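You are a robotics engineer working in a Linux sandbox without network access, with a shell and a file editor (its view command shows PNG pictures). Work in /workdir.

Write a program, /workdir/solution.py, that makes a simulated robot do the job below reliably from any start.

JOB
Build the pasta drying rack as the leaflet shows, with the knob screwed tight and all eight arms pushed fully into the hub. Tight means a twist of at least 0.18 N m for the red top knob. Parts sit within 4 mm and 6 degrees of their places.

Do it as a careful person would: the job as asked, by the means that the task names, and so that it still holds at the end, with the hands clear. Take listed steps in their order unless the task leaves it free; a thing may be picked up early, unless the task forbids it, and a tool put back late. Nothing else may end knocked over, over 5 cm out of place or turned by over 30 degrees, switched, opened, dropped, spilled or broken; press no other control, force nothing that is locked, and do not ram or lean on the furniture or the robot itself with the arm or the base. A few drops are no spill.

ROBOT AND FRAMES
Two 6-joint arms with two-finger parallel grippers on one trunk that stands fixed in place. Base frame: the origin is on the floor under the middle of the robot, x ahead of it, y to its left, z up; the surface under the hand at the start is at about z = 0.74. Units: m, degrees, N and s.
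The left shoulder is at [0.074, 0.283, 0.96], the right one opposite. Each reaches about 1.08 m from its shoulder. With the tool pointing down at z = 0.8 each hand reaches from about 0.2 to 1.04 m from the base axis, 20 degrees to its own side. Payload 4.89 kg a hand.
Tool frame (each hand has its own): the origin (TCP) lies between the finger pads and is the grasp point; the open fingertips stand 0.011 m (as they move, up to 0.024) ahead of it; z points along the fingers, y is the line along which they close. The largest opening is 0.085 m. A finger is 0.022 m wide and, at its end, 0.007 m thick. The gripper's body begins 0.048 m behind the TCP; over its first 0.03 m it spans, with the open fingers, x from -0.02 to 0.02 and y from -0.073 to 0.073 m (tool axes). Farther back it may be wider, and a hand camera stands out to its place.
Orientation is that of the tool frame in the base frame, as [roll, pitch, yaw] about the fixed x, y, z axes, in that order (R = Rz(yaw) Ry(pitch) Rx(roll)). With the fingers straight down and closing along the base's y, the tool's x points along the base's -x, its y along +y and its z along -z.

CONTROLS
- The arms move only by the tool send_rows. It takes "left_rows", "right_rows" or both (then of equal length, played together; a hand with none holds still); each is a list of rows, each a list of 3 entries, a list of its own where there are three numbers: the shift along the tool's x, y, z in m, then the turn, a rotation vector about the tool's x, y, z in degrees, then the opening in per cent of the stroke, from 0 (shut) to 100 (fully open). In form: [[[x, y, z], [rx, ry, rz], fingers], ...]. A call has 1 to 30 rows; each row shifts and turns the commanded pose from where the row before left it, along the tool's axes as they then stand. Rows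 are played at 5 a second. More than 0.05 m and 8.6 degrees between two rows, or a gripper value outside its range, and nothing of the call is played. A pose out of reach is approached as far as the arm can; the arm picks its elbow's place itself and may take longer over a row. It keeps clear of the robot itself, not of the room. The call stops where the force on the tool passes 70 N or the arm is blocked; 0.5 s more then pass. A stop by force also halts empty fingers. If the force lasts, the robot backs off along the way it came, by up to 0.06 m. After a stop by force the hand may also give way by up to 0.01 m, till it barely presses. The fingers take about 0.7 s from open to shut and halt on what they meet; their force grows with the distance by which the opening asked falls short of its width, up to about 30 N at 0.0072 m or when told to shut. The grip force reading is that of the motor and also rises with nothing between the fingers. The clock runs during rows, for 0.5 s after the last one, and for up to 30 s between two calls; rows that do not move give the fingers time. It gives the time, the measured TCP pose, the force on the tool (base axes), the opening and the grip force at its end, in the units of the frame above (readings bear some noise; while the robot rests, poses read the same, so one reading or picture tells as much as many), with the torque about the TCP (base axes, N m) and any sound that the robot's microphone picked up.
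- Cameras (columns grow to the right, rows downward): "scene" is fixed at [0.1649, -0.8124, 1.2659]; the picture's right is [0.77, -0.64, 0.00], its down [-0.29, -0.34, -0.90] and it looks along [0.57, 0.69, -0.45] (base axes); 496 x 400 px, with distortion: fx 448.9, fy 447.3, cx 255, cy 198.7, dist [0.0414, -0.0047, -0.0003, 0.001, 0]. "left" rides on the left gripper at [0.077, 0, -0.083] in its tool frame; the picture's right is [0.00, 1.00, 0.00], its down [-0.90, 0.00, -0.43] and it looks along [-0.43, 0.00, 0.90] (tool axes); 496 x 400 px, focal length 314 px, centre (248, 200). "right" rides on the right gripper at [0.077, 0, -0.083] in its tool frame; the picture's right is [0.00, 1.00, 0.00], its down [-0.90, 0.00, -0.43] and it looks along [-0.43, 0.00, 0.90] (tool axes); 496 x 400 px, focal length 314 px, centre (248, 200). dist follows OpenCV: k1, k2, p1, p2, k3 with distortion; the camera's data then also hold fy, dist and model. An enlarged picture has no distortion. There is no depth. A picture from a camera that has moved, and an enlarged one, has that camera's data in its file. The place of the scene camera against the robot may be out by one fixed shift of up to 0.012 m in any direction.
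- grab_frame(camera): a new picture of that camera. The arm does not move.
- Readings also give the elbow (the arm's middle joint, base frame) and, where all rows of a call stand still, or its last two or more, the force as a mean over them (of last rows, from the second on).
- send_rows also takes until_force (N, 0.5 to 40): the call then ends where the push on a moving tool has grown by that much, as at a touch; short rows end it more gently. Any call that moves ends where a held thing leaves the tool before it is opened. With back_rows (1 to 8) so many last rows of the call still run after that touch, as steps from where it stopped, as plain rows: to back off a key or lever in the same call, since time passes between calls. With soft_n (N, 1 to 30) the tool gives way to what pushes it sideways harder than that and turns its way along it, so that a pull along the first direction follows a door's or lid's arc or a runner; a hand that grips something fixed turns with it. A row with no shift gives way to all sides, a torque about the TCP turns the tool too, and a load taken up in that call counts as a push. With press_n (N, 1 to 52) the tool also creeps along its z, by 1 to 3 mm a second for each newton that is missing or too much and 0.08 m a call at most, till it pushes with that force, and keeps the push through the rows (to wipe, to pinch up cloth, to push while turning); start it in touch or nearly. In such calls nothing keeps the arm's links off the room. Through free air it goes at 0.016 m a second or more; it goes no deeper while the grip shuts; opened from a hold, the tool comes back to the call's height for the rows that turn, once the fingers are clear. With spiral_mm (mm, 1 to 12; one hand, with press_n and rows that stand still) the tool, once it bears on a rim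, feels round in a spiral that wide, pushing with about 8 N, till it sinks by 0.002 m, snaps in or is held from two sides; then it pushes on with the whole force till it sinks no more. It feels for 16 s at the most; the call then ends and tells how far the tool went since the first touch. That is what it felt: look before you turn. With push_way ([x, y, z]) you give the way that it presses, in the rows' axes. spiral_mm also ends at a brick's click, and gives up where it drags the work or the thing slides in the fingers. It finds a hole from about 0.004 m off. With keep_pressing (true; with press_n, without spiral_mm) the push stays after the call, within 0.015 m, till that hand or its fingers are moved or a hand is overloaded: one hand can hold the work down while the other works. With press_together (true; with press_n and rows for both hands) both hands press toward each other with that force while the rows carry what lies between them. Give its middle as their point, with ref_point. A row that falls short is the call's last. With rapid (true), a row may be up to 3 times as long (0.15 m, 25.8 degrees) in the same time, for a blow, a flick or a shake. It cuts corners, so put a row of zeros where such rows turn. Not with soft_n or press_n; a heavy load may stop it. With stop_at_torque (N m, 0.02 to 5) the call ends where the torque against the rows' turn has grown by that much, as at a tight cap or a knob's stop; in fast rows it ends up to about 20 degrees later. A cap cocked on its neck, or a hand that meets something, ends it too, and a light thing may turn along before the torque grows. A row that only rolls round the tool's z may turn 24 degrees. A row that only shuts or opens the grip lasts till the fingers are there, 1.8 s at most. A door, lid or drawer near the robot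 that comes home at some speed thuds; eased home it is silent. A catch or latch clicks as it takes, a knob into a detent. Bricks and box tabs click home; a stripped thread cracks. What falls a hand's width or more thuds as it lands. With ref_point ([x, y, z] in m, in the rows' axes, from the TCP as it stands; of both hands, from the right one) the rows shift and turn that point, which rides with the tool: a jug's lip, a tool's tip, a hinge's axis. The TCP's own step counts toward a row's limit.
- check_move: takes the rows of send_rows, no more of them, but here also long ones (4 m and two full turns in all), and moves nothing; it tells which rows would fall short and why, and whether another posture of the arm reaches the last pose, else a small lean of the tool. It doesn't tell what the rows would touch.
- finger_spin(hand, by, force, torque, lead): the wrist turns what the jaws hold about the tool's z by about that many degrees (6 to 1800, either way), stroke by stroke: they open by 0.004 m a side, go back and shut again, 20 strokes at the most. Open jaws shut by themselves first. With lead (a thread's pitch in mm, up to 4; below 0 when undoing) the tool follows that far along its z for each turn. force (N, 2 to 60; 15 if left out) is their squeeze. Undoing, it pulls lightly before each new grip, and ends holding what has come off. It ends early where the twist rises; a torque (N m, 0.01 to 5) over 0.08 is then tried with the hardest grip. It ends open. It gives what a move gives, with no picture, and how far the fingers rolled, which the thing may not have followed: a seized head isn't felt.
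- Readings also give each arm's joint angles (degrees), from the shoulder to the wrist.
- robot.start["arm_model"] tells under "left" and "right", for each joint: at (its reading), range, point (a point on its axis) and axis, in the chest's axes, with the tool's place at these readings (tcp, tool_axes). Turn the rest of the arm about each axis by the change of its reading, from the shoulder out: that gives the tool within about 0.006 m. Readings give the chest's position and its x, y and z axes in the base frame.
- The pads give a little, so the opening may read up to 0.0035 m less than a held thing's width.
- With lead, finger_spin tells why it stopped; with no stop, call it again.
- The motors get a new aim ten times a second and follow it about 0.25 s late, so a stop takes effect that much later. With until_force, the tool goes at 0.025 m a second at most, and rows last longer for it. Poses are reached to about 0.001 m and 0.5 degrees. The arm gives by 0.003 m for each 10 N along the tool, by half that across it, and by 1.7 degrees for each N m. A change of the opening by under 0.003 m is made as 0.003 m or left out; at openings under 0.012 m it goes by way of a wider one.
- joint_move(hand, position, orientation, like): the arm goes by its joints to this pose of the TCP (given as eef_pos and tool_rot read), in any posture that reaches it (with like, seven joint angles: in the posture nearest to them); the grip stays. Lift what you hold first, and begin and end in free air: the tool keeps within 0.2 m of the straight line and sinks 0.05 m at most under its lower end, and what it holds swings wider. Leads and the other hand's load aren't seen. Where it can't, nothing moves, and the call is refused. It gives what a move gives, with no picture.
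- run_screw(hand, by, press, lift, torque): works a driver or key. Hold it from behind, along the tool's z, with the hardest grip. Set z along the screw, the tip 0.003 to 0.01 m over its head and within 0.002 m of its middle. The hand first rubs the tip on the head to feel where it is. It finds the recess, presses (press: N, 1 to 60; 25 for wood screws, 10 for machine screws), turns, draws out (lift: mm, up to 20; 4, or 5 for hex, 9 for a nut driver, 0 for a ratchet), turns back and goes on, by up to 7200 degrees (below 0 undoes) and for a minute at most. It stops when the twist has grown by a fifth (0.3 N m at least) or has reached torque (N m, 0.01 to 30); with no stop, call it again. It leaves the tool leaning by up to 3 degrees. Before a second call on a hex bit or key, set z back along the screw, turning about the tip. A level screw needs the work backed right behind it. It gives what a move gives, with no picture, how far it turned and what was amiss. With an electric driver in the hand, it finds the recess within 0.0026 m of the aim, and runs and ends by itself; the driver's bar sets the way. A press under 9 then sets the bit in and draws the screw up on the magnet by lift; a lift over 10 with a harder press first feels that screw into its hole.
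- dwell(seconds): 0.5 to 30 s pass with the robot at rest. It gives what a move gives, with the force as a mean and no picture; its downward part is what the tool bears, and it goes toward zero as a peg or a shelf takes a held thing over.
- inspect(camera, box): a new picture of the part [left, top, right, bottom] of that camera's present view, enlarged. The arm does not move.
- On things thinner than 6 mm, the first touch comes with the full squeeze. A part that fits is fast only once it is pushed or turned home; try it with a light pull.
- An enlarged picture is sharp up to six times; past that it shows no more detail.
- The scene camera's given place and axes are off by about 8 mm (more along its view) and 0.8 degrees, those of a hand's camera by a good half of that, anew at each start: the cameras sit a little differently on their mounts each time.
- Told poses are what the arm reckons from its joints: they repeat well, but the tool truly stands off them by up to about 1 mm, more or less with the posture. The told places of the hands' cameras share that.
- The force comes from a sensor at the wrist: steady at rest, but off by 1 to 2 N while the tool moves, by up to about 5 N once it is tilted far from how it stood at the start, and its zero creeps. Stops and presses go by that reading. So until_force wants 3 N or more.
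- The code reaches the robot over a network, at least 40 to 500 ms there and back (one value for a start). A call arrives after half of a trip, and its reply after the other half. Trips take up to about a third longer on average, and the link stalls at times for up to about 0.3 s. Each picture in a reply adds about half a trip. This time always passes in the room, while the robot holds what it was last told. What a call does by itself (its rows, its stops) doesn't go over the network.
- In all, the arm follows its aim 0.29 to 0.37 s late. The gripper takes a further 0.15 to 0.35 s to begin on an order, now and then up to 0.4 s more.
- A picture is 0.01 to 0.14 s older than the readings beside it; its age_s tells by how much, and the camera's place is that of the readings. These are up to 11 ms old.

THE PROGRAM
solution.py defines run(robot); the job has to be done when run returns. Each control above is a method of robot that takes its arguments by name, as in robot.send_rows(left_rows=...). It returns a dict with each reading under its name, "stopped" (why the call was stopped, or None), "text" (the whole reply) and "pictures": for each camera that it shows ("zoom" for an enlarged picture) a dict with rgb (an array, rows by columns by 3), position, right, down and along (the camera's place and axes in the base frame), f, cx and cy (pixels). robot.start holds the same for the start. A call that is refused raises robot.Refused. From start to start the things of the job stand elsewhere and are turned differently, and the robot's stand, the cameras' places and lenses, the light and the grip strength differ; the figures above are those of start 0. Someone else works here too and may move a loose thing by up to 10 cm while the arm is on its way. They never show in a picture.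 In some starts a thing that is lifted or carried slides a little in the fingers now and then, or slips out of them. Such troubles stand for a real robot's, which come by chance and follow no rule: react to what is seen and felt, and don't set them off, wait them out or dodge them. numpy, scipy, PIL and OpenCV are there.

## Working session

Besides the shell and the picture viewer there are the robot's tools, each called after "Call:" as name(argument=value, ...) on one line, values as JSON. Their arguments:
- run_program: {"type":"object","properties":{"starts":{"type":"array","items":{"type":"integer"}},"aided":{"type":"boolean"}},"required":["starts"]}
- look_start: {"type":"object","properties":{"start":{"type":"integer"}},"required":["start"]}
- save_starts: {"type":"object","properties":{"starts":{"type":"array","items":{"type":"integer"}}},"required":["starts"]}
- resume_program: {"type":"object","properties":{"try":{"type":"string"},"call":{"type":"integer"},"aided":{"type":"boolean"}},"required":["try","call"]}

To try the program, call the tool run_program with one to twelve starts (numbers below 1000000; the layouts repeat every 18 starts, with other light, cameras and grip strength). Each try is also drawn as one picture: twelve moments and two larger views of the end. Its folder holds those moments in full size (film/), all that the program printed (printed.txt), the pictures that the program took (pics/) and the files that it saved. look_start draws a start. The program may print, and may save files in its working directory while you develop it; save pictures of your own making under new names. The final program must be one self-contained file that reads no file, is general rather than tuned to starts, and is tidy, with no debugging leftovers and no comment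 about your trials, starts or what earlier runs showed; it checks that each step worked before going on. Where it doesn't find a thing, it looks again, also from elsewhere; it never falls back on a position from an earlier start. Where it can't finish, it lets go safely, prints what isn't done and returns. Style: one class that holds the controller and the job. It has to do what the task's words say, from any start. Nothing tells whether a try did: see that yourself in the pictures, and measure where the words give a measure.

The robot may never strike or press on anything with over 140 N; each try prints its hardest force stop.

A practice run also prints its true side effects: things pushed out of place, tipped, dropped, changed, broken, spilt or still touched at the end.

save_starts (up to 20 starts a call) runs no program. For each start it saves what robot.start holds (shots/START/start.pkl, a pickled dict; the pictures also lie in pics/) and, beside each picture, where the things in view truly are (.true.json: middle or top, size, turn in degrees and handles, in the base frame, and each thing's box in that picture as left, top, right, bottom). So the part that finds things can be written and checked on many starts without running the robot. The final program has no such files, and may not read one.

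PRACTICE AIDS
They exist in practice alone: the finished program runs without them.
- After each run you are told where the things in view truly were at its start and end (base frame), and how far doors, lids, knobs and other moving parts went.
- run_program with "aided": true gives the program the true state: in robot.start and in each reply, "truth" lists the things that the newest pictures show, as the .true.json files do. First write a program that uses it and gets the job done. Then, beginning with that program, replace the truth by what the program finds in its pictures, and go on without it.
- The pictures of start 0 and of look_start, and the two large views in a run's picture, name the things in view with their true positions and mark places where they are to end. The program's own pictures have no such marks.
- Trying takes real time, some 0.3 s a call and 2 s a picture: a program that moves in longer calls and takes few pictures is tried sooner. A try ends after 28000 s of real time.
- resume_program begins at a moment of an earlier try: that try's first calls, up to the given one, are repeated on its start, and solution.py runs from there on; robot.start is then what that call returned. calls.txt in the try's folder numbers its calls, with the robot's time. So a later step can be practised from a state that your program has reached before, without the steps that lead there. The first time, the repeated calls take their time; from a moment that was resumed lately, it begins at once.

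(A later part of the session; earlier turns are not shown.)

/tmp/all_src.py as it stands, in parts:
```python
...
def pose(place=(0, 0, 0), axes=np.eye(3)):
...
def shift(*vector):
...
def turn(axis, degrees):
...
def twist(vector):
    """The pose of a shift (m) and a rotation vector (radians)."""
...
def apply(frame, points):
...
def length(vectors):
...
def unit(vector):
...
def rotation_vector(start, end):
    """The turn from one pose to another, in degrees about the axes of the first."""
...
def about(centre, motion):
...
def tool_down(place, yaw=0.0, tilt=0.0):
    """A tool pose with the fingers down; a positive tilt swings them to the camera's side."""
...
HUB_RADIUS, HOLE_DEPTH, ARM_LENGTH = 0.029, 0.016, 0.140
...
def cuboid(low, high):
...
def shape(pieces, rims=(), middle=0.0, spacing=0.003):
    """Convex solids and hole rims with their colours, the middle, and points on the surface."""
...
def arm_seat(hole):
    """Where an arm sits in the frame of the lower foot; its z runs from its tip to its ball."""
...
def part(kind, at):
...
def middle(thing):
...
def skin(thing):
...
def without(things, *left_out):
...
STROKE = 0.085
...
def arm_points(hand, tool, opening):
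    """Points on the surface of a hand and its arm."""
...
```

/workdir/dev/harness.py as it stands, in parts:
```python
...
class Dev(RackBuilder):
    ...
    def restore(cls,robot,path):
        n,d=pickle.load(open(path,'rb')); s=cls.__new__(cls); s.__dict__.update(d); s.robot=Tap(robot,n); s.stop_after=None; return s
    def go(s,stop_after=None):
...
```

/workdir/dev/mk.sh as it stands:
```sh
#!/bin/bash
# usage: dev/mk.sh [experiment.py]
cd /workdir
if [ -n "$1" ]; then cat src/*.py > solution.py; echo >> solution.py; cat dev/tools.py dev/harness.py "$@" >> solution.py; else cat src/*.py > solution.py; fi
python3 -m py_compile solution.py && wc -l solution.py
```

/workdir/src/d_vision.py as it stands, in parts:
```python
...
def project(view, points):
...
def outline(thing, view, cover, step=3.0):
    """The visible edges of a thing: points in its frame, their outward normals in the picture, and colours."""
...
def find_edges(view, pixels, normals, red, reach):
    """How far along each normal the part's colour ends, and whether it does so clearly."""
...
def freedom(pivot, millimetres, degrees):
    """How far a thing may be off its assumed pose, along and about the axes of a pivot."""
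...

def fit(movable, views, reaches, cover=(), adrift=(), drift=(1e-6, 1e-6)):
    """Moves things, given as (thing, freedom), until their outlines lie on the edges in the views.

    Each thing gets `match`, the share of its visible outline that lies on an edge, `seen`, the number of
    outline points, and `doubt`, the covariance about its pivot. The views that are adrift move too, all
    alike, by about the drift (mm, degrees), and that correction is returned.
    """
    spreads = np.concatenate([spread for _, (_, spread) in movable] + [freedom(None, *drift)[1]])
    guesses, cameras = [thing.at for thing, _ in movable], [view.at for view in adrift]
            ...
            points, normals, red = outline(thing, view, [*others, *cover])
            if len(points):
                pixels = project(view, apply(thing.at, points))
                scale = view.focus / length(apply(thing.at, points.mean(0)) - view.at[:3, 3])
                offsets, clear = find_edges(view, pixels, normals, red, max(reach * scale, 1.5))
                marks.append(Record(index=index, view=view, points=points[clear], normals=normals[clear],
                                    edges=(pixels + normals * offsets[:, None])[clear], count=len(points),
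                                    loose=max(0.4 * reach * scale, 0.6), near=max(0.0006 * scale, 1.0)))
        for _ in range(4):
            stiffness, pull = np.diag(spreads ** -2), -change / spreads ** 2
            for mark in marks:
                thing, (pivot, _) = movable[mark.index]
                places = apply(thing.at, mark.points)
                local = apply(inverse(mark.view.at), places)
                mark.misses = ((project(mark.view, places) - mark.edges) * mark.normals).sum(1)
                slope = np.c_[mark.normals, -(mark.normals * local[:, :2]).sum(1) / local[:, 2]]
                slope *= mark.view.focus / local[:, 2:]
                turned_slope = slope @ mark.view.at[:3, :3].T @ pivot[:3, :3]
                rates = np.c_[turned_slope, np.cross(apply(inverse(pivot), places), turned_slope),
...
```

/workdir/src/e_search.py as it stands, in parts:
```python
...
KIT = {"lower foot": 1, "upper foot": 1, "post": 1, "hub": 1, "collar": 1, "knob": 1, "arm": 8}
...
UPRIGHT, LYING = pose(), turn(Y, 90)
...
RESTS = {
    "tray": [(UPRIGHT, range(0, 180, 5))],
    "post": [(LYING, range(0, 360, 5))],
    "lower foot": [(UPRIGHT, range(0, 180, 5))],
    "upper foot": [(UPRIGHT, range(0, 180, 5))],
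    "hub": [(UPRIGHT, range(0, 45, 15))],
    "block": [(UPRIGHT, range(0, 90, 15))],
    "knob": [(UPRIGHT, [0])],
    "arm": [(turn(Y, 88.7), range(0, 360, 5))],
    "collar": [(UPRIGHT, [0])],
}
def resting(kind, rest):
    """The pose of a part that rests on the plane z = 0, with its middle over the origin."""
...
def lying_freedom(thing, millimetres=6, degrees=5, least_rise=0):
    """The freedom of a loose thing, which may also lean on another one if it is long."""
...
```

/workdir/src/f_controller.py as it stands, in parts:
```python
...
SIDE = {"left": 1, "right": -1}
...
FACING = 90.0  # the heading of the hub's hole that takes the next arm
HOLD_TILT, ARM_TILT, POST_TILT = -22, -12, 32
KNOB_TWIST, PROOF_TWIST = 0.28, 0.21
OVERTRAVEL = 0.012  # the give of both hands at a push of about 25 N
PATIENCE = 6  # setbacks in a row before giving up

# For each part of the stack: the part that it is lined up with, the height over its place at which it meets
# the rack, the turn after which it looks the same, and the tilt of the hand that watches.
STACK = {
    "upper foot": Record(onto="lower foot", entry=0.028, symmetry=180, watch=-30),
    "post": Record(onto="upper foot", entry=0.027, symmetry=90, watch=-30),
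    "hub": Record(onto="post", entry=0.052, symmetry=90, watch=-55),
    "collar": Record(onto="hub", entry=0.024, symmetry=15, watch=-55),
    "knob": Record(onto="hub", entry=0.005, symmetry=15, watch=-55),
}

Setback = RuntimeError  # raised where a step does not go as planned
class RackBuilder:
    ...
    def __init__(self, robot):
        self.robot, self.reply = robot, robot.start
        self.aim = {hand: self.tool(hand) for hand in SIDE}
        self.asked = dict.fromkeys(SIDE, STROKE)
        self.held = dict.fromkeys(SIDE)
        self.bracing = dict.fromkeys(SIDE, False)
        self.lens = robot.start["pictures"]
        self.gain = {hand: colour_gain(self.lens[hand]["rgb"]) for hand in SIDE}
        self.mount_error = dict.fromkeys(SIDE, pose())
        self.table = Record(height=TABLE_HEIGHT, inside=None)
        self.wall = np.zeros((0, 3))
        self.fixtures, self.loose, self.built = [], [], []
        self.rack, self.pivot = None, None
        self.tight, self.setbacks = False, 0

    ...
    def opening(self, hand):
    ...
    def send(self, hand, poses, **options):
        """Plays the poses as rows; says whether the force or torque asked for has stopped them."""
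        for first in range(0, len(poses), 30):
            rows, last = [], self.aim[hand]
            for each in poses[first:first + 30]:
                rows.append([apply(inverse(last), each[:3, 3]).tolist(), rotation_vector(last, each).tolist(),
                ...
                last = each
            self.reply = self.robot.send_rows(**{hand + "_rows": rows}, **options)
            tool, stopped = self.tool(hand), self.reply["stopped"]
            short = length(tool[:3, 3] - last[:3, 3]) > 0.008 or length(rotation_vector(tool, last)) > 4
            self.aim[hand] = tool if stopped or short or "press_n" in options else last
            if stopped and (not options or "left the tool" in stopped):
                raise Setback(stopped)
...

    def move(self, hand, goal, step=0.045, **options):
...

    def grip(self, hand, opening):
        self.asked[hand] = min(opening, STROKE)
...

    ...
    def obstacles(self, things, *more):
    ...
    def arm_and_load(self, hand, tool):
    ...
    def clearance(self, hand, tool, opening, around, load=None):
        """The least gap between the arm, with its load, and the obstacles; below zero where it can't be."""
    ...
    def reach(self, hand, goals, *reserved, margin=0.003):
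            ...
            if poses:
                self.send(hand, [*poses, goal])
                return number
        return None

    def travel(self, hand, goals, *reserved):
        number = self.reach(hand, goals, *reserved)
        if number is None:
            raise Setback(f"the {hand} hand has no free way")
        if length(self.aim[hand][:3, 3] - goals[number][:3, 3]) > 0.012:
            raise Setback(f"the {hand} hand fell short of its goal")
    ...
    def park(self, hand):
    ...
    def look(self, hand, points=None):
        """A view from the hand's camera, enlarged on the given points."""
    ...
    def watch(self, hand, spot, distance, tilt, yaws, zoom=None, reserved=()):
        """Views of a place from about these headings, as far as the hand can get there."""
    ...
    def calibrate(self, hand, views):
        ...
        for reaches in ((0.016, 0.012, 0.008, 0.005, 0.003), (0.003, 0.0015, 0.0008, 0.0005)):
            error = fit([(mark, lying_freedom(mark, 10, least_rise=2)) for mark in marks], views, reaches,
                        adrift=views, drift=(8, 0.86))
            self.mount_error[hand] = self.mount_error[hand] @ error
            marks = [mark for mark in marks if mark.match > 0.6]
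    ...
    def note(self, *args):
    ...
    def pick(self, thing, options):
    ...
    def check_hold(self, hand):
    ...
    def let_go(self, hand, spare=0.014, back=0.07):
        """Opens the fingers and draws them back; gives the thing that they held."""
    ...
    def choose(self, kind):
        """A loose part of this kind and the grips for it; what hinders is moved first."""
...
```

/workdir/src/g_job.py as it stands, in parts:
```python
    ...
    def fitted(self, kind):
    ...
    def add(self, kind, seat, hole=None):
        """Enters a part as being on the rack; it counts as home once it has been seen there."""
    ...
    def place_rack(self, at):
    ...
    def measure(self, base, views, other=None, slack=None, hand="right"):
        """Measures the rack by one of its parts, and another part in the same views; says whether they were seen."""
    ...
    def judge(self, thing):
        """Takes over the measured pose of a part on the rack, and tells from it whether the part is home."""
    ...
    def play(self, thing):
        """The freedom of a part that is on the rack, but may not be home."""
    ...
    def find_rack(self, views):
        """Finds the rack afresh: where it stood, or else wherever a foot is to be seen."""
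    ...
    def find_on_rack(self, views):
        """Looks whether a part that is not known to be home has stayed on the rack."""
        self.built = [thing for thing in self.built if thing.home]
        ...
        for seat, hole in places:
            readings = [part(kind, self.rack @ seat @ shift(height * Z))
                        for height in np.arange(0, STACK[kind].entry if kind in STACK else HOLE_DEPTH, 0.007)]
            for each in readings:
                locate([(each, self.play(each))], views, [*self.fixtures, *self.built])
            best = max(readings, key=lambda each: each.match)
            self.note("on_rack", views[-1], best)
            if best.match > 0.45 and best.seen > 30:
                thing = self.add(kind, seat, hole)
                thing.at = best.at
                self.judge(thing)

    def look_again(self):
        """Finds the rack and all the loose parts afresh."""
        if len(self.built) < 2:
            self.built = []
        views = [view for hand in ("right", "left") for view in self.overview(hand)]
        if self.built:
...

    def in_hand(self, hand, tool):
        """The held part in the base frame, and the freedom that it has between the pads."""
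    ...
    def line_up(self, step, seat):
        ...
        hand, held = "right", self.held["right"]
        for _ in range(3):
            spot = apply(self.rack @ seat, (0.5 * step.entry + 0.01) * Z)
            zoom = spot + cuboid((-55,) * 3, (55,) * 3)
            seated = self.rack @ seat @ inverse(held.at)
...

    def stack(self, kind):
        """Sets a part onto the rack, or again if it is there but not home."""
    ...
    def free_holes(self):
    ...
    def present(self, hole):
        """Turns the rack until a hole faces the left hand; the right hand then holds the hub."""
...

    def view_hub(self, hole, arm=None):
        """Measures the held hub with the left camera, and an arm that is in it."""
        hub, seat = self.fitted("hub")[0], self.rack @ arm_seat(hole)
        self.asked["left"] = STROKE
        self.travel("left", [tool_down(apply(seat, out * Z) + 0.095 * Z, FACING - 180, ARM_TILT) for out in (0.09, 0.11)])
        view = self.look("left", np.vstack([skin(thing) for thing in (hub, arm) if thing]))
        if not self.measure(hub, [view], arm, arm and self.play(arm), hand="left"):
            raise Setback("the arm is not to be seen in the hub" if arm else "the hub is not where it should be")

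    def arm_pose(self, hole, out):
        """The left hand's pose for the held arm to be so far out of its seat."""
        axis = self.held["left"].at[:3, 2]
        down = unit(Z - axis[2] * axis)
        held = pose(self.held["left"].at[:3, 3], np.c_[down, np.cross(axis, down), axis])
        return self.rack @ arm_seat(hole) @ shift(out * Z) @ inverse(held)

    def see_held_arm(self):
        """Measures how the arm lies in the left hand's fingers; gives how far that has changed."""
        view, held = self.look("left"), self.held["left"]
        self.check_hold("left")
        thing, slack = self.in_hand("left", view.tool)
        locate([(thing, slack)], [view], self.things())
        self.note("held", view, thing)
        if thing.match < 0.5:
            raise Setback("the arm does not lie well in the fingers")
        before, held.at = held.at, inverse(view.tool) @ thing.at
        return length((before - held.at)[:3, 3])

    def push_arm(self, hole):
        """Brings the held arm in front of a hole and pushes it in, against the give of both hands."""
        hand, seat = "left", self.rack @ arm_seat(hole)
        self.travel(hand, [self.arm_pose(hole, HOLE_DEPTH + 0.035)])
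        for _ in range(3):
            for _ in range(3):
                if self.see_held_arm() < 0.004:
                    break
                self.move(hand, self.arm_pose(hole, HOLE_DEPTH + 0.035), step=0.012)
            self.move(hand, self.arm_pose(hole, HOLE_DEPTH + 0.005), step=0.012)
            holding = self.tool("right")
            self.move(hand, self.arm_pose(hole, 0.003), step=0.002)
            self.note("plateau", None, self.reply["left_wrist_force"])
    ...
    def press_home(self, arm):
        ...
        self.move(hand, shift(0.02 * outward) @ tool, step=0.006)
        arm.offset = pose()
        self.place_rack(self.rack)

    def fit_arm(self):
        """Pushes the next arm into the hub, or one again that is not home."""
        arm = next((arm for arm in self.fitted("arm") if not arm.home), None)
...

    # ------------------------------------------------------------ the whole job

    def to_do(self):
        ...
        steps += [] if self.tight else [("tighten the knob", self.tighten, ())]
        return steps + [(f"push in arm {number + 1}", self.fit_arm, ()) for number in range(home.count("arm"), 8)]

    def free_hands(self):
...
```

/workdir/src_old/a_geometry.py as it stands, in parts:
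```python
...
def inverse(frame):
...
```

```bash
cd /workdir && cp -r src src_024 && python3 - <<'E'
import re
def sub(path,old,new,count=1):
    s=open(path).read()
    assert s.count(old)>=1,(path,old[:60])
    assert count!=1 or s.count(old)==1,(path,old[:60],s.count(old))
    open(path,'w').write(s.replace(old,new))
p='src/d_vision.py'
s=open(p).read()
s=s[:s.index('def fit(movable')]+'''def edge_marks(thing, view, cover, reach):
    """The points of a thing's outline that have an edge within reach, and the pixels of those edges."""
    points, normals, red = outline(thing, view, cover)
    if not len(points):
        return None
    pixels = project(view, apply(thing.at, points))
    scale = view.focus / length(apply(thing.at, points.mean(0)) - view.at[:3, 3])
    offsets, clear = find_edges(view, pixels, normals, red, max(reach * scale, 1.5))
    return Record(thing=thing, view=view, points=points[clear], normals=normals[clear], red=red[clear],
                  edges=(pixels + normals * offsets[:, None])[clear], counts=np.bincount(red, minlength=2),
                  loose=max(0.4 * reach * scale, 0.6), near=max(0.0006 * scale, 1.0))


def misses(marks):
    """How many pixels each outline point lies beyond its edge."""
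    return ((project(marks.view, apply(marks.thing.at, marks.points)) - marks.edges) * marks.normals).sum(1)


def miss_rates(marks, pivot):
    """How the misses change with the six motions of the thing about its pivot, and those of the camera."""
    places = apply(marks.thing.at, marks.points)
    local = apply(inverse(marks.view.at), places)
    slope = np.c_[marks.normals, -(marks.normals * local[:, :2]).sum(1) / local[:, 2]] * marks.view.focus / local[:, 2:]
    turned_slope = slope @ marks.view.at[:3, :3].T @ pivot[:3, :3]
    return np.c_[turned_slope, np.cross(apply(inverse(pivot), places), turned_slope), -slope, -np.cross(local, slope)]


def rate(thing, own_marks):
    """Sets `seen`, the number of visible outline points, and `match`, the share of them that lie on an edge.

    Each colour of the thing counts alike, so that an arm whose ball is elsewhere does not match.
    """
    counts = sum((marks.counts for marks in own_marks), np.zeros(2))
    hits = sum((np.bincount(marks.red[abs(misses(marks)) < marks.near], minlength=2) for marks in own_marks), 0)
    colours = [any(each.colour == colour for each in thing.shape.solids) for colour in ("wood", "red")]
    thing.seen, thing.match = counts.sum(), (hits / np.maximum(counts, 6))[colours].mean()


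def fit(movable, views, reaches, cover=(), adrift=(), drift=(2, 0.1)):
    """Moves things, given as (thing, freedom), until their outlines lie on the edges in the views.

    Each group of views that is adrift moves too, by about the drift (mm, degrees); these moves are returned.
    """
    things = [thing for thing, _ in movable]
    spreads = np.concatenate([spread for _, (_, spread) in movable] + [freedom(None, *drift)[1]] * len(adrift))
    guesses = [thing.at for thing in things]
    drifting = {id(view): (len(things) + number, view, view.at)
                for number, group in enumerate(adrift) for view in group}
    change, slots = np.zeros(len(spreads)), np.arange(len(spreads)).reshape(-1, 6)
    for reach in reaches:
        found = [[marks for view in views
                  if (marks := edge_marks(thing, view, [*without(things, thing), *cover], reach))] for thing in things]
        for _ in range(4):
            stiffness, pull = np.diag(spreads ** -2), -change / spreads ** 2
            for own, own_marks, (_, (pivot, _)) in zip(slots, found, movable):
                for marks in own_marks:
                    columns = np.r_[own, slots[drifting[id(marks.view)][0]]] if id(marks.view) in drifting else own
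                    rates, miss = miss_rates(marks, pivot)[:, :len(columns)], misses(marks)
                    weighted = rates.T / (1 + (miss / marks.loose) ** 2) ** 2 / (2 * marks.loose) ** 2
                    stiffness[np.ix_(columns, columns)] += weighted @ rates
                    pull[columns] -= weighted @ miss
            change += np.linalg.solve(stiffness, pull)
            for own, guess, (thing, (pivot, _)) in zip(slots, guesses, movable):
                thing.at = pivot @ twist(change[own]) @ inverse(pivot) @ guess
            for number, view, told in drifting.values():
                view.at = told @ twist(change[slots[number]])
    for thing, own_marks in zip(things, found):
        rate(thing, own_marks)
    return [twist(change[own]) for own in slots[len(things):]]


def locate(movable, views, cover=(), adrift=()):
    """Fits things that should be near their assumed poses; where they match badly, also from farther off."""
    things = [thing for thing, _ in movable]
    guesses, results = [(each, each.at) for each in (*things, *adrift)], []
    for reaches in ((0.005, 0.003), (0.016, 0.011, 0.007, 0.005, 0.003)):
        for each, at in guesses:
            each.at = at
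        fit(movable, views, (*reaches, 0.0015, 0.0008, 0.0004), cover, [[view] for view in adrift])
        results.append([dict(vars(thing)) for thing in things])
        if all(thing.match > 0.75 for thing in things):
            break
    for thing, best in zip(things, max(results, key=lambda result: sum(each["match"] for each in result))):
        vars(thing).update(best)


def locate_along(thing, slack, views, cover, farthest):
    """Fits a thing that may also have slid along its axis, by up to so much."""
    readings = []
    for slid in np.arange(0, farthest, 0.007):
        readings.append(part(thing.kind, thing.at @ shift(slid * Z)))
        locate([(readings[-1], slack)], views, cover)
        if readings[-1].match > 0.8:
            break
    vars(thing).update(vars(max(readings, key=lambda each: each.match)))
'''
open(p,'w').write(s)

p='src/e_search.py'
sub(p,'''    "hub": [(UPRIGHT, range(0, 45, 15))],
    "block": [(UPRIGHT, range(0, 90, 15))],
    "knob": [(UPRIGHT, [0])],
    "arm": [(turn(Y, 88.7), range(0, 360, 5))],
    "collar": [(UPRIGHT, [0])],''','''    "hub": [(UPRIGHT, range(0, 45, 15)), (LYING, range(0, 180, 15))],
    "block": [(UPRIGHT, range(0, 90, 15))],
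    "knob": [(UPRIGHT, [0]), (LYING, range(0, 360, 45)), (turn(Y, 180), [0])],
    "arm": [(turn(Y, 88.7), range(0, 360, 5))],
    "collar": [(UPRIGHT, [0]), (LYING, range(0, 180, 15))],''')

p='src/f_controller.py'
sub(p,'''            tool, stopped = self.tool(hand), self.reply["stopped"]
            short = length(tool[:3, 3] - last[:3, 3]) > 0.008 or length(rotation_vector(tool, last)) > 4
            self.aim[hand] = tool if stopped or short or "press_n" in options else last
''','''            stopped = self.reply["stopped"]
            self.aim[hand] = self.tool(hand) if "press_n" in options else last
            if stopped:
                self.aim = {each: self.tool(each) for each in SIDE}
''')
sub(p,'''    def grip(self, hand, opening):''','''    def approach(self, hand, goals):
        """Moves through the goals, making up each time for what the arm was off; gives that trim."""
        trim = pose()
        for goal in goals:
            self.move(hand, goal @ trim, step=0.01)
            trim = inverse(self.tool(hand)) @ self.aim[hand]
            self.note("trim", None, (self.tool(hand) - goal)[:3, 3], rotation_vector(goal, self.tool(hand)) / 1000)
        return trim

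    def grip(self, hand, opening):''')
sub(p,'''                self.send(hand, [*poses, goal])
                return number
''','''                self.send(hand, [*poses, goal])
                if length((self.tool(hand) - goal)[:3, 3]) > 0.004:
                    self.aim[hand] = self.tool(hand)
                    self.move(hand, goal)
                return number
''')
sub(p,'''length(self.aim[hand][:3, 3] - goals[number][:3, 3]) > 0.012:''','''length((self.tool(hand) - goals[number])[:3, 3]) > 0.008:''')
sub(p,'''            error = fit([(mark, lying_freedom(mark, 10, least_rise=2)) for mark in marks], views, reaches,
                        adrift=views, drift=(8, 0.86))
            self.mount_error[hand] = self.mount_error[hand] @ error''','''            errors = fit([(mark, lying_freedom(mark, 10, least_rise=2)) for mark in marks], views, reaches,
                         adrift=[views], drift=(8, 0.86))
            self.mount_error[hand] = self.mount_error[hand] @ errors[0]''')
sub(p,'''OVERTRAVEL = 0.012  # the give of both hands at a push of about 25 N
''','''GIVE = 0.0006  # m that the two hands give together for each N between them
''')
sub(p,'''# the rack, the turn after which it looks the same, and the tilt of the hand that watches.
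STACK = {
    "upper foot": Record(onto="lower foot", entry=0.028, symmetry=180, watch=-30),
    "post": Record(onto="upper foot", entry=0.027, symmetry=90, watch=-30),
    "hub": Record(onto="post", entry=0.052, symmetry=90, watch=-55),
    "collar": Record(onto="hub", entry=0.024, symmetry=15, watch=-55),
    "knob": Record(onto="hub", entry=0.005, symmetry=15, watch=-55),
}''','''# the rack, the turn after which it looks the same, the tilt of the hand that watches, and the forces with
# which it is eased past an edge.
STACK = {
    "upper foot": Record(onto="lower foot", entry=0.028, symmetry=180, watch=-30, easing=(6, 10, 14)),
    "post": Record(onto="upper foot", entry=0.027, symmetry=90, watch=-30, easing=(6, 10, 14)),
    "hub": Record(onto="post", entry=0.052, symmetry=90, watch=-55, easing=(5, 9)),
    "collar": Record(onto="hub", entry=0.024, symmetry=15, watch=-55, easing=(4, 6)),
    "knob": Record(onto="hub", entry=0.005, symmetry=15, watch=-55, easing=(4, 6)),
}''')
sub(p,'''        self.rack, self.pivot = None, None
        self.tight, self.setbacks = False, 0''','''        self.rack, self.pivot, self.holding = None, None, None
        self.tight, self.checked, self.setbacks = False, False, 0''')

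p='src/g_job.py'
sub(p,'''        """Looks whether a part that is not known to be home has stayed on the rack."""''','''        """Looks whether the parts that are not known to be home are on the rack."""''')
sub(p,'''            readings = [part(kind, self.rack @ seat @ shift(height * Z))
                        for height in np.arange(0, STACK[kind].entry if kind in STACK else HOLE_DEPTH, 0.007)]
            for each in readings:
                locate([(each, self.play(each))], views, [*self.fixtures, *self.built])
            best = max(readings, key=lambda each: each.match)
            self.note("on_rack", views[-1], best)
            if best.match > 0.45 and best.seen > 30:
                thing = self.add(kind, seat, hole)
                thing.at = best.at
                self.judge(thing)
''','''            thing = self.add(kind, seat, hole)
            locate_along(thing, self.play(thing), views, [*self.fixtures, *without(self.built, thing)],
                         STACK[kind].entry if kind in STACK else HOLE_DEPTH)
            self.note("on_rack", views[-1], thing)
            if thing.match > (0.55 if kind == "arm" else 0.45) and thing.seen > 30:
                self.judge(thing)
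            else:
                self.built = without(self.built, thing)
''')
s=open(p).read()
a=s.index('    def in_hand('); b=s.index('    def stack(')
s=s[:a]+'''    def in_hand(self, hand, tool, sinking=3):
        """The held part in the base frame, and the freedom that it has between the pads."""
        held = self.held[hand]
        long = held.kind in ("arm", "post") and abs(held.at[2, 2]) < 0.9
        x = unit(held.at[:3, 2] * (1, 0, 1)) if long else X
        pivot = tool @ pose((0, 0, 0.018), np.c_[x, Y, np.cross(x, Y)])
        roll = 10 if long and held.kind == "post" else 0.01 if long else 1
        return part(held.kind, tool @ held.at), freedom(pivot, (5, 1, sinking), (roll, 4, 1))

    def line_up(self, step, seat):
        """Measures the held part against the rack from the side and from above, until it is over its seat."""
        hand, held = "right", self.held["right"]
        for _ in range(3):
            spot = apply(self.rack @ seat, (0.5 * step.entry + 0.01) * Z)
            zoom = spot + cuboid((-55,) * 3, (55,) * 3)
            seated = self.rack @ seat @ inverse(held.at)
            swept = [self.arm_and_load(hand, seated), arm_points(hand, seated @ shift(-0.08 * Z), STROKE)]
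            views = self.watch("left", spot, 0.21, step.watch, (-10, -100), zoom, swept)
            views.append(self.look(hand, zoom))
            self.check_hold(hand)
            thing, slack = self.in_hand(hand, views[-1].tool)
            if not self.measure(self.fitted(step.onto)[0], views, thing, slack):
                raise Setback(f"the {held.kind} or the {step.onto} is not where it should be")
            held.at = inverse(views[-1].tool) @ thing.at
            goal = shift((step.entry + 0.018) * Z) @ self.rack @ seat @ inverse(held.at)
            if length((goal - self.aim[hand])[:2, 3]) < 0.005 and length(rotation_vector(goal, self.aim[hand])) < 6:
                return zoom
            self.move(hand, goal, step=0.01)
        raise Setback(f"the {held.kind} does not stay still in the fingers")

    def lower_onto(self, step, seat):
        """Lowers the held part to its seat, easing it past edges that catch; says whether it got there."""
        hand = "right"
        goal = self.rack @ seat @ inverse(self.held[hand].at)
        trim = self.approach(hand, [shift((step.entry + gap) * Z) @ goal for gap in (0.011, 0.007, 0.003)])
        self.move(hand, shift(-0.004 * Z) @ goal @ trim, step=0.002, until_force=5)
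        for force in (*step.easing, None):
            self.check_hold(hand)
            self.note("lowered", None, self.tool(hand)[2, 3] - goal[2, 3])
            if self.tool(hand)[2, 3] - goal[2, 3] < 0.0022:
                return True
            if force:
                start = self.aim[hand]
                wiggle = [about(self.rack[:3, 3], turn(Z, 2.5 * np.sin(phase)))
                          @ shift(0.001 * np.sin(2 * phase), 0.001 * np.sin(3 * phase), 0) @ start
                          for phase in np.linspace(0, 2 * np.pi, 21)[1:]]
                self.send(hand, wiggle, press_n=force, push_way=(-start[2, :3]).tolist())
        return False

'''+s[b:]
s=s.replace('''        for _ in range(3):
            zoom = self.line_up(step, seat)
            if self.lower_onto(hand, seat):''','''        for _ in range(4):
            zoom = self.line_up(step, seat)
            if self.lower_onto(step, seat):''')
a=s.index('    def view_hub('); b=s.index('    # ------------------------------------------------------------ the whole job')
s=s[:a]+'''    def view_hub(self, hole, arm=None):
        """Measures the held hub with the left camera, and judges an arm that is in it."""
        hub, seat = self.fitted("hub")[0], self.rack @ arm_seat(hole)
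        self.asked["left"] = STROKE
        self.travel("left", [tool_down(apply(seat, out * Z) + 0.095 * Z, FACING - 180, ARM_TILT)
                             for out in (0.09, 0.11)])
        view = self.look("left", np.vstack([skin(thing) for thing in (hub, arm) if thing]))
        if not self.measure(hub, [view], hand="left"):
            raise Setback("the hub is not where it should be")
        self.holding = self.tool("right")
        if arm:
            locate_along(arm, self.play(arm), [view], without(self.things(), arm), HOLE_DEPTH)
            self.note("arm", view, arm)
            if arm.match < 0.55:
                raise Setback("the arm is not to be seen in the hub")
            self.judge(arm)

    def arm_pose(self, hole, out):
        """The left hand's pose for the held arm to be so far out of its seat."""
        axis = self.held["left"].at[:3, 2]
        down = unit(Z - axis[2] * axis)
        held = pose(self.held["left"].at[:3, 3], np.c_[down, np.cross(axis, down), axis])
        return self.rack @ arm_seat(hole) @ shift(out * Z) @ inverse(held)

    def tip_out(self, hole):
        """How far the held arm is out of its seat, which moves as the hand on the hub gives way."""
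        tip = self.tool("left") @ self.held["left"].at - self.tool("right") + self.holding
        return apply(inverse(self.rack @ arm_seat(hole)), tip[:3, 3])[2]

    def pushing(self, hole):
        """The force with which the left hand pushes toward a hole."""
        return self.reply["left_wrist_force"] @ (self.rack @ arm_seat(hole))[:3, 2]

    def see_held_arm(self):
        """Measures how the arm lies in the left hand's fingers."""
        view = self.look("left")
        self.check_hold("left")
        thing, slack = self.in_hand("left", view.tool, sinking=0.15)
        locate_along(thing, slack, [view], self.things(), 0.025)
        self.note("held", view, thing)
        if thing.match < 0.55:
            raise Setback("the arm does not lie well in the fingers")
        self.held["left"].at = inverse(view.tool) @ thing.at

    def feel_tip(self, hole):
        """Touches the hub under a hole with the held arm, so that a picture can tell how high its tip is."""
        hand, held = "left", self.held["left"]
        self.move(hand, shift(-0.005 * Z) @ self.arm_pose(hole, HOLE_DEPTH + 0.008), step=0.012)
        idle = self.pushing(hole)
        for gap in np.arange(-0.003, -0.014, -0.002):
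            self.move(hand, shift(-0.005 * Z) @ self.arm_pose(hole, HOLE_DEPTH + gap), step=0.003)
            if self.pushing(hole) > idle + 3:
                break
        else:
            raise Setback("the arm does not meet the hub")
        thing = part("arm", self.tool(hand) @ held.at @ shift((HOLE_DEPTH - self.tip_out(hole)) * Z))
        views = [self.look(hand), self.look(hand, thing.at[:3, 3] + cuboid((-12,) * 3, (12,) * 3))]
        locate([(thing, freedom(thing.at, (3, 3, 0.01), (3, 3, 0.01)))], views)
        self.note("tip", views[1], thing, HOLE_DEPTH - self.tip_out(hole), (thing.at - self.tool(hand) @ held.at)[:3, 3])
        self.move(hand, shift(-0.005 * Z) @ self.arm_pose(hole, HOLE_DEPTH + 0.006), step=0.006)
        if thing.match > 0.55:
            held.at = inverse(views[1].tool) @ thing.at

    def push_arm(self, hole):
        """Pushes the held arm into a hole, against the give of both hands; says whether it went in."""
        hand = "left"
        self.see_held_arm()
        around = self.obstacles(self.built, self.arm_and_load("right", self.aim["right"]))
        if self.clearance(hand, self.arm_pose(hole, 0), self.opening(hand), around) < 0.005:
            raise Setback("the arm has slid too far in the fingers")
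        self.feel_tip(hole)
        trim = self.approach(hand, [self.arm_pose(hole, HOLE_DEPTH + gap) for gap in (0.009, 0.006, 0.003)])
        self.move(hand, self.arm_pose(hole, -20 * GIVE) @ trim, step=0.002)
        self.note("pushed", None, self.tip_out(hole), self.reply["left_wrist_force"])
        self.move(hand, self.arm_pose(hole, (self.pushing(hole) - 22) * GIVE) @ trim, step=0.004)
        self.see_held_arm()
        self.note("out", None, self.tip_out(hole), self.reply["left_wrist_force"])
        return self.tip_out(hole) < HOLE_DEPTH - 0.006

    def insert_arm(self, hole):
        """Brings the held arm to a hole and leaves it there; after a miss it is drawn straight back."""
        hand = "left"
        self.travel(hand, [self.arm_pose(hole, HOLE_DEPTH + 0.035)])
        for _ in range(3):
            clear = self.aim[hand]
            try:
                if self.push_arm(hole):
                    self.let_go(hand, back=0.04)
                    return self.add("arm", arm_seat(hole), hole)
            finally:
                if self.held[hand]:
                    self.move(hand, clear, step=0.006)
        raise Setback("the arm does not go into the hub")

    def press_home(self, arm, force):
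        """Presses on the ball of an arm with the sides of the fingers."""
        hand, outward, out = "left", arm.at[:3, 2], arm.offset[2, 3]
        tool = tool_down(apply(arm.at, ARM_LENGTH * Z) + 0.011 * outward + 0.014 * Z, FACING - 180)
        self.asked[hand] = 0.004
        self.travel(hand, [shift(0.02 * outward) @ tool])
        try:
            self.move(hand, shift(-(out + force * GIVE) * outward) @ tool, step=0.002)
            self.note("pressed", None, out, self.reply["left_wrist_force"])
            self.move(hand, shift(-out * outward) @ tool, step=0.004)
        finally:
            self.asked[hand] = 0.03
            self.move(hand, shift(0.02 * outward) @ tool, step=0.01)
        arm.offset = pose()
        self.place_rack(self.rack)

    def fit_arm(self):
        """Pushes the next arm into the hub, or one again that is not home."""
        arm = next((arm for arm in self.fitted("arm") if not arm.home), None)
        hole = arm.hole if arm else min(self.free_holes(), key=self.turn_to_go)
        thing, options = (None, None) if arm else self.choose("arm")
        self.present(hole)
        if not arm:
            self.view_hub(hole)
            self.pick(thing, options)
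            arm = self.insert_arm(hole)
        for force in (26, 36, 48, None):
            arm.at, arm.offset = self.rack @ arm.seat, pose()
            self.view_hub(hole, arm)
            if arm.home:
                return
            if force:
                self.press_home(arm, force)
        raise Setback("the arm is not fully in the hub")

    def look_over(self):
        """Looks at the finished rack from above, with both hands off it."""
        self.park("right")
        views = self.watch("left", middle(self.fitted("hub")[0]), 0.33, 10, (-10, -100))
        if not views:
            raise Setback("there is no free view of the rack")
        self.find_rack(views)
        for arm in self.fitted("arm"):
            arm.home = False
        self.find_on_rack(views)
        self.checked = sum(arm.home for arm in self.fitted("arm")) == KIT["arm"]
        if not self.checked:
            raise Setback("not all the arms are home")

'''+s[b:]
s=s.replace('''        return steps + [(f"push in arm {number + 1}", self.fit_arm, ()) for number in range(home.count("arm"), 8)]
''','''        steps += [(f"push in arm {number + 1}", self.fit_arm, ()) for number in range(home.count("arm"), KIT["arm"])]
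        return steps + ([] if self.checked else [("look the rack over", self.look_over, ())])
''')
s=s.replace('''        arm.offset = pose()
        self.place_rack(self.rack)

    def fit_arm''','''
    def fit_arm''')
open(p,'w').write(s)
E
grep -n "doubt\|OVERTRAVEL" src/*.py dev/harness.py; cat dev/t_search.py dev/lib.py
```

```text
dev/harness.py:62:def dv(t): return (np.sqrt(np.diag(t.doubt))*[1e3,1e3,1e3,57,57,57]).round(2)
import sys,time,glob; sys.path.insert(0,'/workdir/dev')
from lib import *
def truths(s):
    d=sorted(glob.glob(f'/workdir/runs/00[67]_start{s%18}'))[0]; T={}
    for l in pickle.load(open(d+'/log.pkl','rb')):
        for q in l[4]:
            if not any(k[0]==q['name'] and length(np.subtract(k[1],q['centre']))<0.004 for k in T): T[q['name'],tuple(q['centre'])]=q
    return list(T.values())
def load(s):
    pics,gain,me=pickle.load(open(f'/workdir/runs/009_start{s}/log.pkl','rb'))
    A={h:[make_view(p,gain[h],me[h],0.085) for n,hh,p in pics if hh==h] for h in gain}
    return A
if __name__=='__main__':
  ims=[]
  for s in map(int,sys.argv[1:]):
    A=load(s); V=A['left'][:2]+A['right'][:2]; t=time.time()
    table=find_table(V,0.74); leaf=find_leaflet(V,table)
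    F=search(V,table,dict.fromkeys(RESTS,1)|{'arm':8},[leaf])
    out=[]; E=[]
    for q in truths(s):
        k=NAMES.get(q['name'])
        if not k:
            c=apply(leaf.at,[0.0965,0,0]); out.append(f"leaf {((c-q['centre'])[:2]*1000).round()} {heading(leaf.at[:3,0]):.0f}/{q['yaw']}"); continue
        c=[(length(middle(f)[:2]-q['centre'][:2]),f) for f in F if f.kind.split()[-1]==k.split()[-1]]
        e,f=min(c,key=lambda a:a[0]) if c else (9,None)
        if e>0.010: out.append(f'MISS {k} {q["centre"]}')
        elif f.kind!=k: out.append('swap')
        elif k!='post': E.append(middle(f)-q['centre'])
    print(s,f'{time.time()-t:.1f}s',len(F),(abs(np.array(E)).max(0)*1000).round(1),out,' '.join(f'{f.kind[0]}{f.match:.2f}/{f.score:.1f}' for f in F if (f.match<0.8 or f.score<0.3) and f.kind in KIT),[round(float(f.notch_up),2) for f in F if f.kind in FEET])
    im=np.zeros(GRID.shape[:2]+(3,),np.float32); best=np.full(GRID.shape[:2],9.)
    for v in V:
        o=from_above(v,0.75); c=abs(GRID[...,1]-v.at[1,3])+9*(~o.any(2)); m=c<best; im[m]=o[m]; best[m]=c[m]
    im=im.clip(0,255).astype(np.uint8); im[abs(table.inside)<0.004]=(255,0,255)
    for f in F+[leaf]:
        for so in f.shape.solids:
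            h=cv2.convexHull(np.array(cells(apply(f.at,so.corners)))[::-1].T.astype(np.int32).copy()); cv2.polylines(im,[h],True,(0,255,255) if f.kind!='upper foot' else (0,0,255),1)
    im=im[::-1,::-1][50:310,30:-20].copy(); cv2.putText(im,str(s),(5,25),0,0.9,(255,255,0),2); ims.append(im)
  save('m.png',grid(ims,3))
import glob
open('/tmp/all_src.py','w').write(''.join(open(f).read() for f in sorted(glob.glob('/workdir/src/*.py'))+['/workdir/dev/tools.py','/workdir/dev/harness.py']))
exec(compile(open('/tmp/all_src.py').read(),'/tmp/all_src.py','exec'),globals())
def offline(path):
    return Dev.restore(Record(start={},Refused=Exception),path)
import json
def pic(path):
    d=json.load(open(path.replace('.png','.json'))); d['rgb']=cv2.imread(path)[...,::-1]; return d
def view_of(b,path,hand,opening=0.085):
    v=make_view(pic(path),b.gain[hand],b.mount_error[hand],opening); v.hand=hand; return v
```

```bash
cd /workdir && grep -c "feel_tip" src/g_job.py && python3 - <<'E'
def sub(path,old,new):
    s=open(path).read()
    assert s.count(old)==1,(path,old[:60],s.count(old))
    open(path,'w').write(s.replace(old,new))
sub('src/g_job.py','''        try:
            self.move(hand, shift(-(out + force * GIVE) * outward) @ tool, step=0.002)
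            self.note("pressed", None, out, self.reply["left_wrist_force"])
            self.move(hand, shift(-out * outward) @ tool, step=0.004)
        finally:
            self.asked[hand] = 0.03
            self.move(hand, shift(0.02 * outward) @ tool, step=0.01)
''','''        self.move(hand, shift(-(out + force * GIVE) * outward) @ tool, step=0.002)
        self.note("pressed", None, out, self.reply["left_wrist_force"])
        self.move(hand, shift(-out * outward) @ tool, step=0.004)
        self.asked[hand] = 0.03
        self.move(hand, shift(0.02 * outward) @ tool, step=0.01)
''')
sub('src/e_search.py','''    for each in readings:
        fit([(each, lying_freedom(each, least_rise=least_rise))], views, (0.005, 0.002, 0.001, 0.0005), cover)
    best = max(readings, key=lambda each: each.match)
''','''    if guess.kind == "knob":
        place = shift(*middle(readings[0])[:2], skin(readings[0])[:, 2].min())
        readings = [part("knob", place @ turn(Z, yaw) @ resting("knob", rest))
                    for rest, yaws in RESTS["knob"] for yaw in yaws]
    for each in readings:
        fit([(each, lying_freedom(each, least_rise=least_rise))], views, (0.005, 0.002, 0.001, 0.0005), cover)
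    best = max(readings, key=lambda each: each.match + 0.05 * (each.at[2, 2] > 0.7))
    best.rivals = [round(float(each.match), 2) for each in readings]
''')
sub('src/e_search.py','(LYING, range(0, 360, 45))','(LYING, range(0, 360, 30))')
E
sed -i "s/,\[round(float(f.notch_up),2) for f in F if f.kind in FEET\])/,[round(float(f.notch_up),2) for f in F if f.kind in FEET],[(f.rivals[0],max(f.rivals[1:-1]),f.rivals[-1]) for f in F if f.kind=='knob'],[f.kind for f in F if f.kind in SEATS and f.kind!='post' and f.at[2,2]<0.7])/" dev/t_search.py; python3 dev/t_search.py 0 17 19 21 22 23 25 27 29 31
```

```text
2
0 7.2s 16 [1.2 1.1 1. ] []  [-0.17, 0.17] [(1.0, 0.76, 0.84)] []
17 7.3s 16 [1.4 1.1 5. ] ['leaf [3. 8.] -2/-91.0']  [0.12, -0.06] [(0.84, 0.7, 0.76)] []
19 9.6s 16 [2.5 2.3 5.2] [] k0.75/0.9 [-0.12, 0.14] [(0.75, 0.69, 0.66)] []
21 7.7s 16 [1.8 1.  1.7] []  [0.17, -0.17] [(1.0, 0.77, 0.82)] []
22 7.7s 16 [1.6 1.2 5.7] []  [-0.26, 0.16] [(0.87, 0.78, 0.68)] []
23 6.5s 15 [4.5 3.4 9.7] ['MISS upper foot [0.925, -0.496, 0.754]']  [0.21] [(0.94, 0.83, 0.76)] []
25 6.7s 16 [0.9 1.2 2.3] []  [-0.19, 0.2] [(0.89, 0.72, 0.73)] []
27 8.2s 16 [2.8 1.9 5. ] [] k0.78/0.9 a0.79/0.7 [-0.2, 0.12] [(0.78, 0.65, 0.6)] []
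29 7.3s 16 [1.2 1.  2.9] [] l0.75/0.9 [-0.24, 0.09] [(0.84, 0.75, 0.72)] []
31 7.4s 15 [1.9 1.1 2.4] []  [-0.14, 0.2] [(0.99, 0.73, 0.83)] []
```

```bash
cd /workdir && python3 - <<'E'
s=open('dev/harness.py').read()
s=s.replace("s=cls.__new__(cls); s.__dict__.update(d);","s=cls.__new__(cls); s.holding=None; s.checked=False; s.__dict__.update(d);")
open('dev/harness.py','w').write(s)
E
cat > dev/res.sh <<'E'
#!/bin/bash
# usage: dev/res.sh RUN CK [stop_after]
cd /workdir
printf "def run(robot):\n    Dev.restore(robot,'/workdir/runs/$1/ck_$2.pkl').go(${3:+'$3'})\n" > dev/_res.py
dev/mk.sh dev/_res.py; tail -1 solution.py
E
chmod +x dev/res.sh; cat > dev/_res.py <<'E'
def run(robot):
    Dev.restore(robot,'/workdir/runs/024_start40/ck_258.pkl').go()
E
dev/mk.sh dev/_res.py
```

```text
1973 solution.py
```

Call:
resume_program(try="024_start40", call=258, aided=true)

```text
start 40: the program ran to its end; ended at 1677 s after 647 calls; force stops 0; side effects: none; picture: runs/026_start40/film.png
truly, at the start (base frame, m): lower rack foot middle [0.804, -0.04, 0.754], turned -156.0 degrees; upper rack foot middle [0.716, -0.256, 0.754], turned 98.0 degrees; turned rack post middle [0.932, -0.026, 0.757], turned 2.0 degrees; red rack hub middle [0.68, -0.42, 0.754], turned -122.0 degrees; wooden collar middle [0.97, -0.365, 0.746], turned -86.0 degrees; drying arm middle [0.716, 0.403, 0.746], turned 138.0 degrees; drying arm middle [0.57, 0.115, 0.746], turned 80.0 degrees; drying arm middle [0.828, 0.1, 0.746], turned -179.0 degrees; drying arm middle [0.78, 0.216, 0.746], turned -80.0 degrees; drying arm middle [0.574, 0.024, 0.746], turned -178.0 degrees; drying arm middle [0.692, 0.119, 0.751], turned -98.0 degrees; drying arm middle [0.559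, -0.148, 0.746], turned 47.0 degrees; drying arm middle [0.608, -0.052, 0.746], turned 4.0 degrees; red top knob middle [0.659, -0.558, 0.755], turned -21.0 degrees
truly, at the end (base frame, m): lower rack foot middle [0.722, -0.269, 0.754], turned 46.0 degrees; upper rack foot middle [0.722, -0.269, 0.754], turned 46.0 degrees; turned rack post middle [0.722, -0.268, 0.881], turned -134.0 degrees; red rack hub middle [0.722, -0.268, 0.982], turned -135.0 degrees; wooden collar middle [0.722, -0.268, 1.002], turned -146.0 degrees; drying arm middle [0.845, 0.22, 0.746], turned 98.0 degrees; drying arm middle [0.57, 0.115, 0.746], turned 80.0 degrees; drying arm middle [0.829, 0.103, 0.746], turned -179.0 degrees; drying arm middle [0.78, 0.216, 0.746], turned -80.0 degrees; drying arm middle [0.805, -0.268, 0.981], turned 0.0 degrees; drying arm middle [0.781, -0.209, 0.981], turned 45.0 degrees; drying arm middle [0.575, 0.31, 0.746], turned -93.0 degrees; drying arm middle [0.781, -0.327, 0.981], turned -45.0 degrees; red top knob middle [0.722, -0.268, 1.023], turned -83.0 degrees
Setback: the arm is not to be seen in the hub.
Setback: the arm does not go into the hub.
Setback: the arm does not go into the hub.
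Setback: the arm does not go into the hub.
Setback: the arm does not go into the hub.
Setback: stopped in row 13 (left hand): the held thing left the tool; the commanded pose is now the measured one.
Setback: the arm is not to be seen in the hub.
Setback: the arm has slid too far in the fingers.
Setback: the left hand has no free way.
Setback: the left hand has no free way.
Not done: push in arm 4, push in arm 5, push in arm 6, push in arm 7, push in arm 8, look the rack over.
t 1676.5 calls 905
```

```bash
cd /workdir; head -75 runs/026_start40/log.txt | cut -c1-170
```

```text
    [259] t=643.2 L15 [ 420  360 1100] F [0 0 0] o=85.1  
    [260] t=649.3 R27 [ 722 -187 1078] F [-1  0  0] o=80.1  
  [261] measure right hub:1.00/267.0 err[ 0.7 -0.  -0.3]
    [262] t=650.5 R2 [ 722 -187 1032] F [0 0 1] o=80.1  
    [263] t=652.2 R1 [ 722 -187 1007] F [0 0 1] o=80.1 {'until_force': 6} 
    [264] t=654.3 R1 [ 722 -187 1007] F [-1  0  1] o=58.1  
    [265] t=656.6 R8 [ 719 -188 1007] F [0 0 0] o=58.1  
    [266] t=660.5 L16 [ 719  -79 1075] F [0 0 0] o=85.1  
  [267] measure left hub:0.96/212.0 err[-0.4  0.5 -0. ]
    [268] t=663.5 L11 [776  32 874] F [0 0 0] o=33.7  
  [269] confirm left arm:0.99/249.0 err[0.3 0.5 0.5]
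    [270] t=664.7 L2 [765  28 805] F [0 0 1] o=33.7  
    [271] t=667.0 L1 [758  25 766] F [0 0 1] o=33.7 {'until_force': 6} 
  [272] confirm left arm:1.00/278.0 err[0.1 0.4 0.7]
    [273] t=668.6 L1 [758  25 766] F [0 0 0] o=9.9  
    [274] t=669.9 L3 [758  25 821] F [0 0 0] o=9.9  
    [275] t=672.6 L10 [ 717  -42 1001] F [ 0  0 -1] o=9.9  
  [276] held left arm:0.77/184.0 err[-0.9  0.4 -2.6]
    [277] t=674.3 L3 [717 -73 995] F [0 1 0] o=9.9  
    [278] t=675.7 L4 [718 -80 996] F [-1 12  0] o=9.9  
  [280] tip left arm:0.93/430.0 err[-0.8  0.5 -0.9] -2.2 [-0.3 -2.2  3.6]
    [281] t=677.1 L2 [718 -75 995] F [0 0 0] o=9.9  
    [282] t=677.9 L1 [717 -72 998] F [0 1 0] o=9.9  
  [282] trim  [-1.3 -1.  -1.6] [0.1 0.3 0.2]
    [283] t=678.8 L1 [ 718  -74 1000] F [0 1 0] o=9.9  
  [283] trim  [-0.2 -0.3  0.1] [-0.1 -0.4 -0.3]
    [284] t=679.7 L1 [ 719  -77 1000] F [0 1 0] o=9.9  
  [284] trim  [0.1 0.1 0.5] [-0.1  0.1  0.3]
    [285] t=683.6 L16 [720 -98 999] F [-3 29  2] o=9.9  
  [285] pushed  7.6 [-3.3 29.1  2.1]
    [286] t=685.2 L5 [718 -90 998] F [ 0  5 -2] o=9.9  
  [287] held left arm:0.86/209.0 err[-0.5  0.8 -0.1]
  [287] out  17.1 [-0.5  5.4 -2.1]
    [288] t=687.9 L9 [ 717  -43 1002] F [ 0  0 -1] o=9.9  
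  [289] held left arm:0.77/210.0 err[-0.6  0.1 -0.4]
    [290] t=689.6 L4 [718 -83 994] F [0 1 0] o=9.9  
    [291] t=691.1 L4 [718 -91 994] F [-2 10  1] o=9.9  
  [293] tip left arm:0.87/436.0 err[-0.2  1.   0.8] -1.2 [-0.5 -1.2 -2. ]
    [294] t=692.4 L2 [718 -85 994] F [0 0 0] o=9.9  
    [295] t=693.3 L1 [718 -82 998] F [0 0 0] o=9.9  
  [295] trim  [-0.9 -0.9 -0.8] [ 0.3 -0.   0.2]
    [296] t=694.2 L1 [718 -84 998] F [0 1 0] o=9.9  
  [296] trim  [-0.1 -0.  -0. ] [ 0.3 -0.   0.2]
    [297] t=695.1 L1 [718 -88 998] F [ 0  1 -1] o=9.9  
  [297] trim  [-0.1 -0.4 -0.1] [-0.5  0.1 -0.2]
    [298] t=698.9 L16 [ 721 -108  999] F [-3 29  1] o=9.9  
  [298] pushed  8.2 [-2.6 28.9  1.2]
    [299] t=700.6 L5 [ 719 -101  998] F [ 0  5 -2] o=9.7  
  [300] held left arm:0.84/231.0 err[-0.5  0.6  0.7]
  [300] out  17.0 [-0.4  5.  -2. ]
    [301] t=703.7 L11 [ 718  -42 1002] F [0 0 0] o=9.7  
  [302] held left arm:0.83/230.0 err[-0.6  0.4  0.5]
    [303] t=705.5 L5 [717 -93 993] F [0 1 0] o=9.7  
    [304] t=707.0 L4 [ 718 -101  994] F [-1 10  2] o=9.7  
  [306] tip left arm:0.88/443.0 err[-0.7  1.1  1.3] -1.1 [-0.6 -1.1 -3. ]
    [307] t=708.3 L2 [718 -95 993] F [0 0 0] o=9.7  
    [308] t=709.2 L1 [718 -93 998] F [0 1 0] o=9.7  
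  [308] trim  [-0.6 -1.6 -0.6] [0.1 0.2 0.2]
    [309] t=710.1 L1 [718 -94 998] F [0 1 0] o=9.7  
  [309] trim  [-0.6 -0.2  0.2] [0.1 0.2 0.2]
    [310] t=710.9 L1 [718 -97 998] F [0 1 0] o=9.7  
  [310] trim  [-0.1  0.4  0.1] [-0.  -0.5 -0.3]
    [311] t=714.8 L16 [ 720 -120 1000] F [-1 21  5] o=9.7  
  [311] pushed  2.0 [-0.9 20.9  4.8]
    [312] t=716.1 L3 [ 719 -116 1000] F [1 4 2] o=9.7  
  [313] held left arm:0.78/205.0 err[-0.6  0.7  0.9]
  [313] out  1.6 [1.2 3.6 2.3]
    [314] t=717.8 L1 [ 719 -116  998] F [0 1 0] o=23.5  
    [315] t=718.7 L1 [ 719 -110 1038] F [0 0 0] o=23.5  
    [316] t=720.0 L3 [ 717  -79 1077] F [0 0 0] o=85.1  
  [317] measure left hub:0.98/90.0 err[-0.3  0.9  0.2]
  [317] arm left arm:0.44/191.0 err[0.6 1.7 2.1]
PRINT Setback: the arm is not to be seen in the hub.
  FREE HANDS
    [318] t=721.5 R1 [ 719 -189 1007] F [0 0 0] o=78.1  
```

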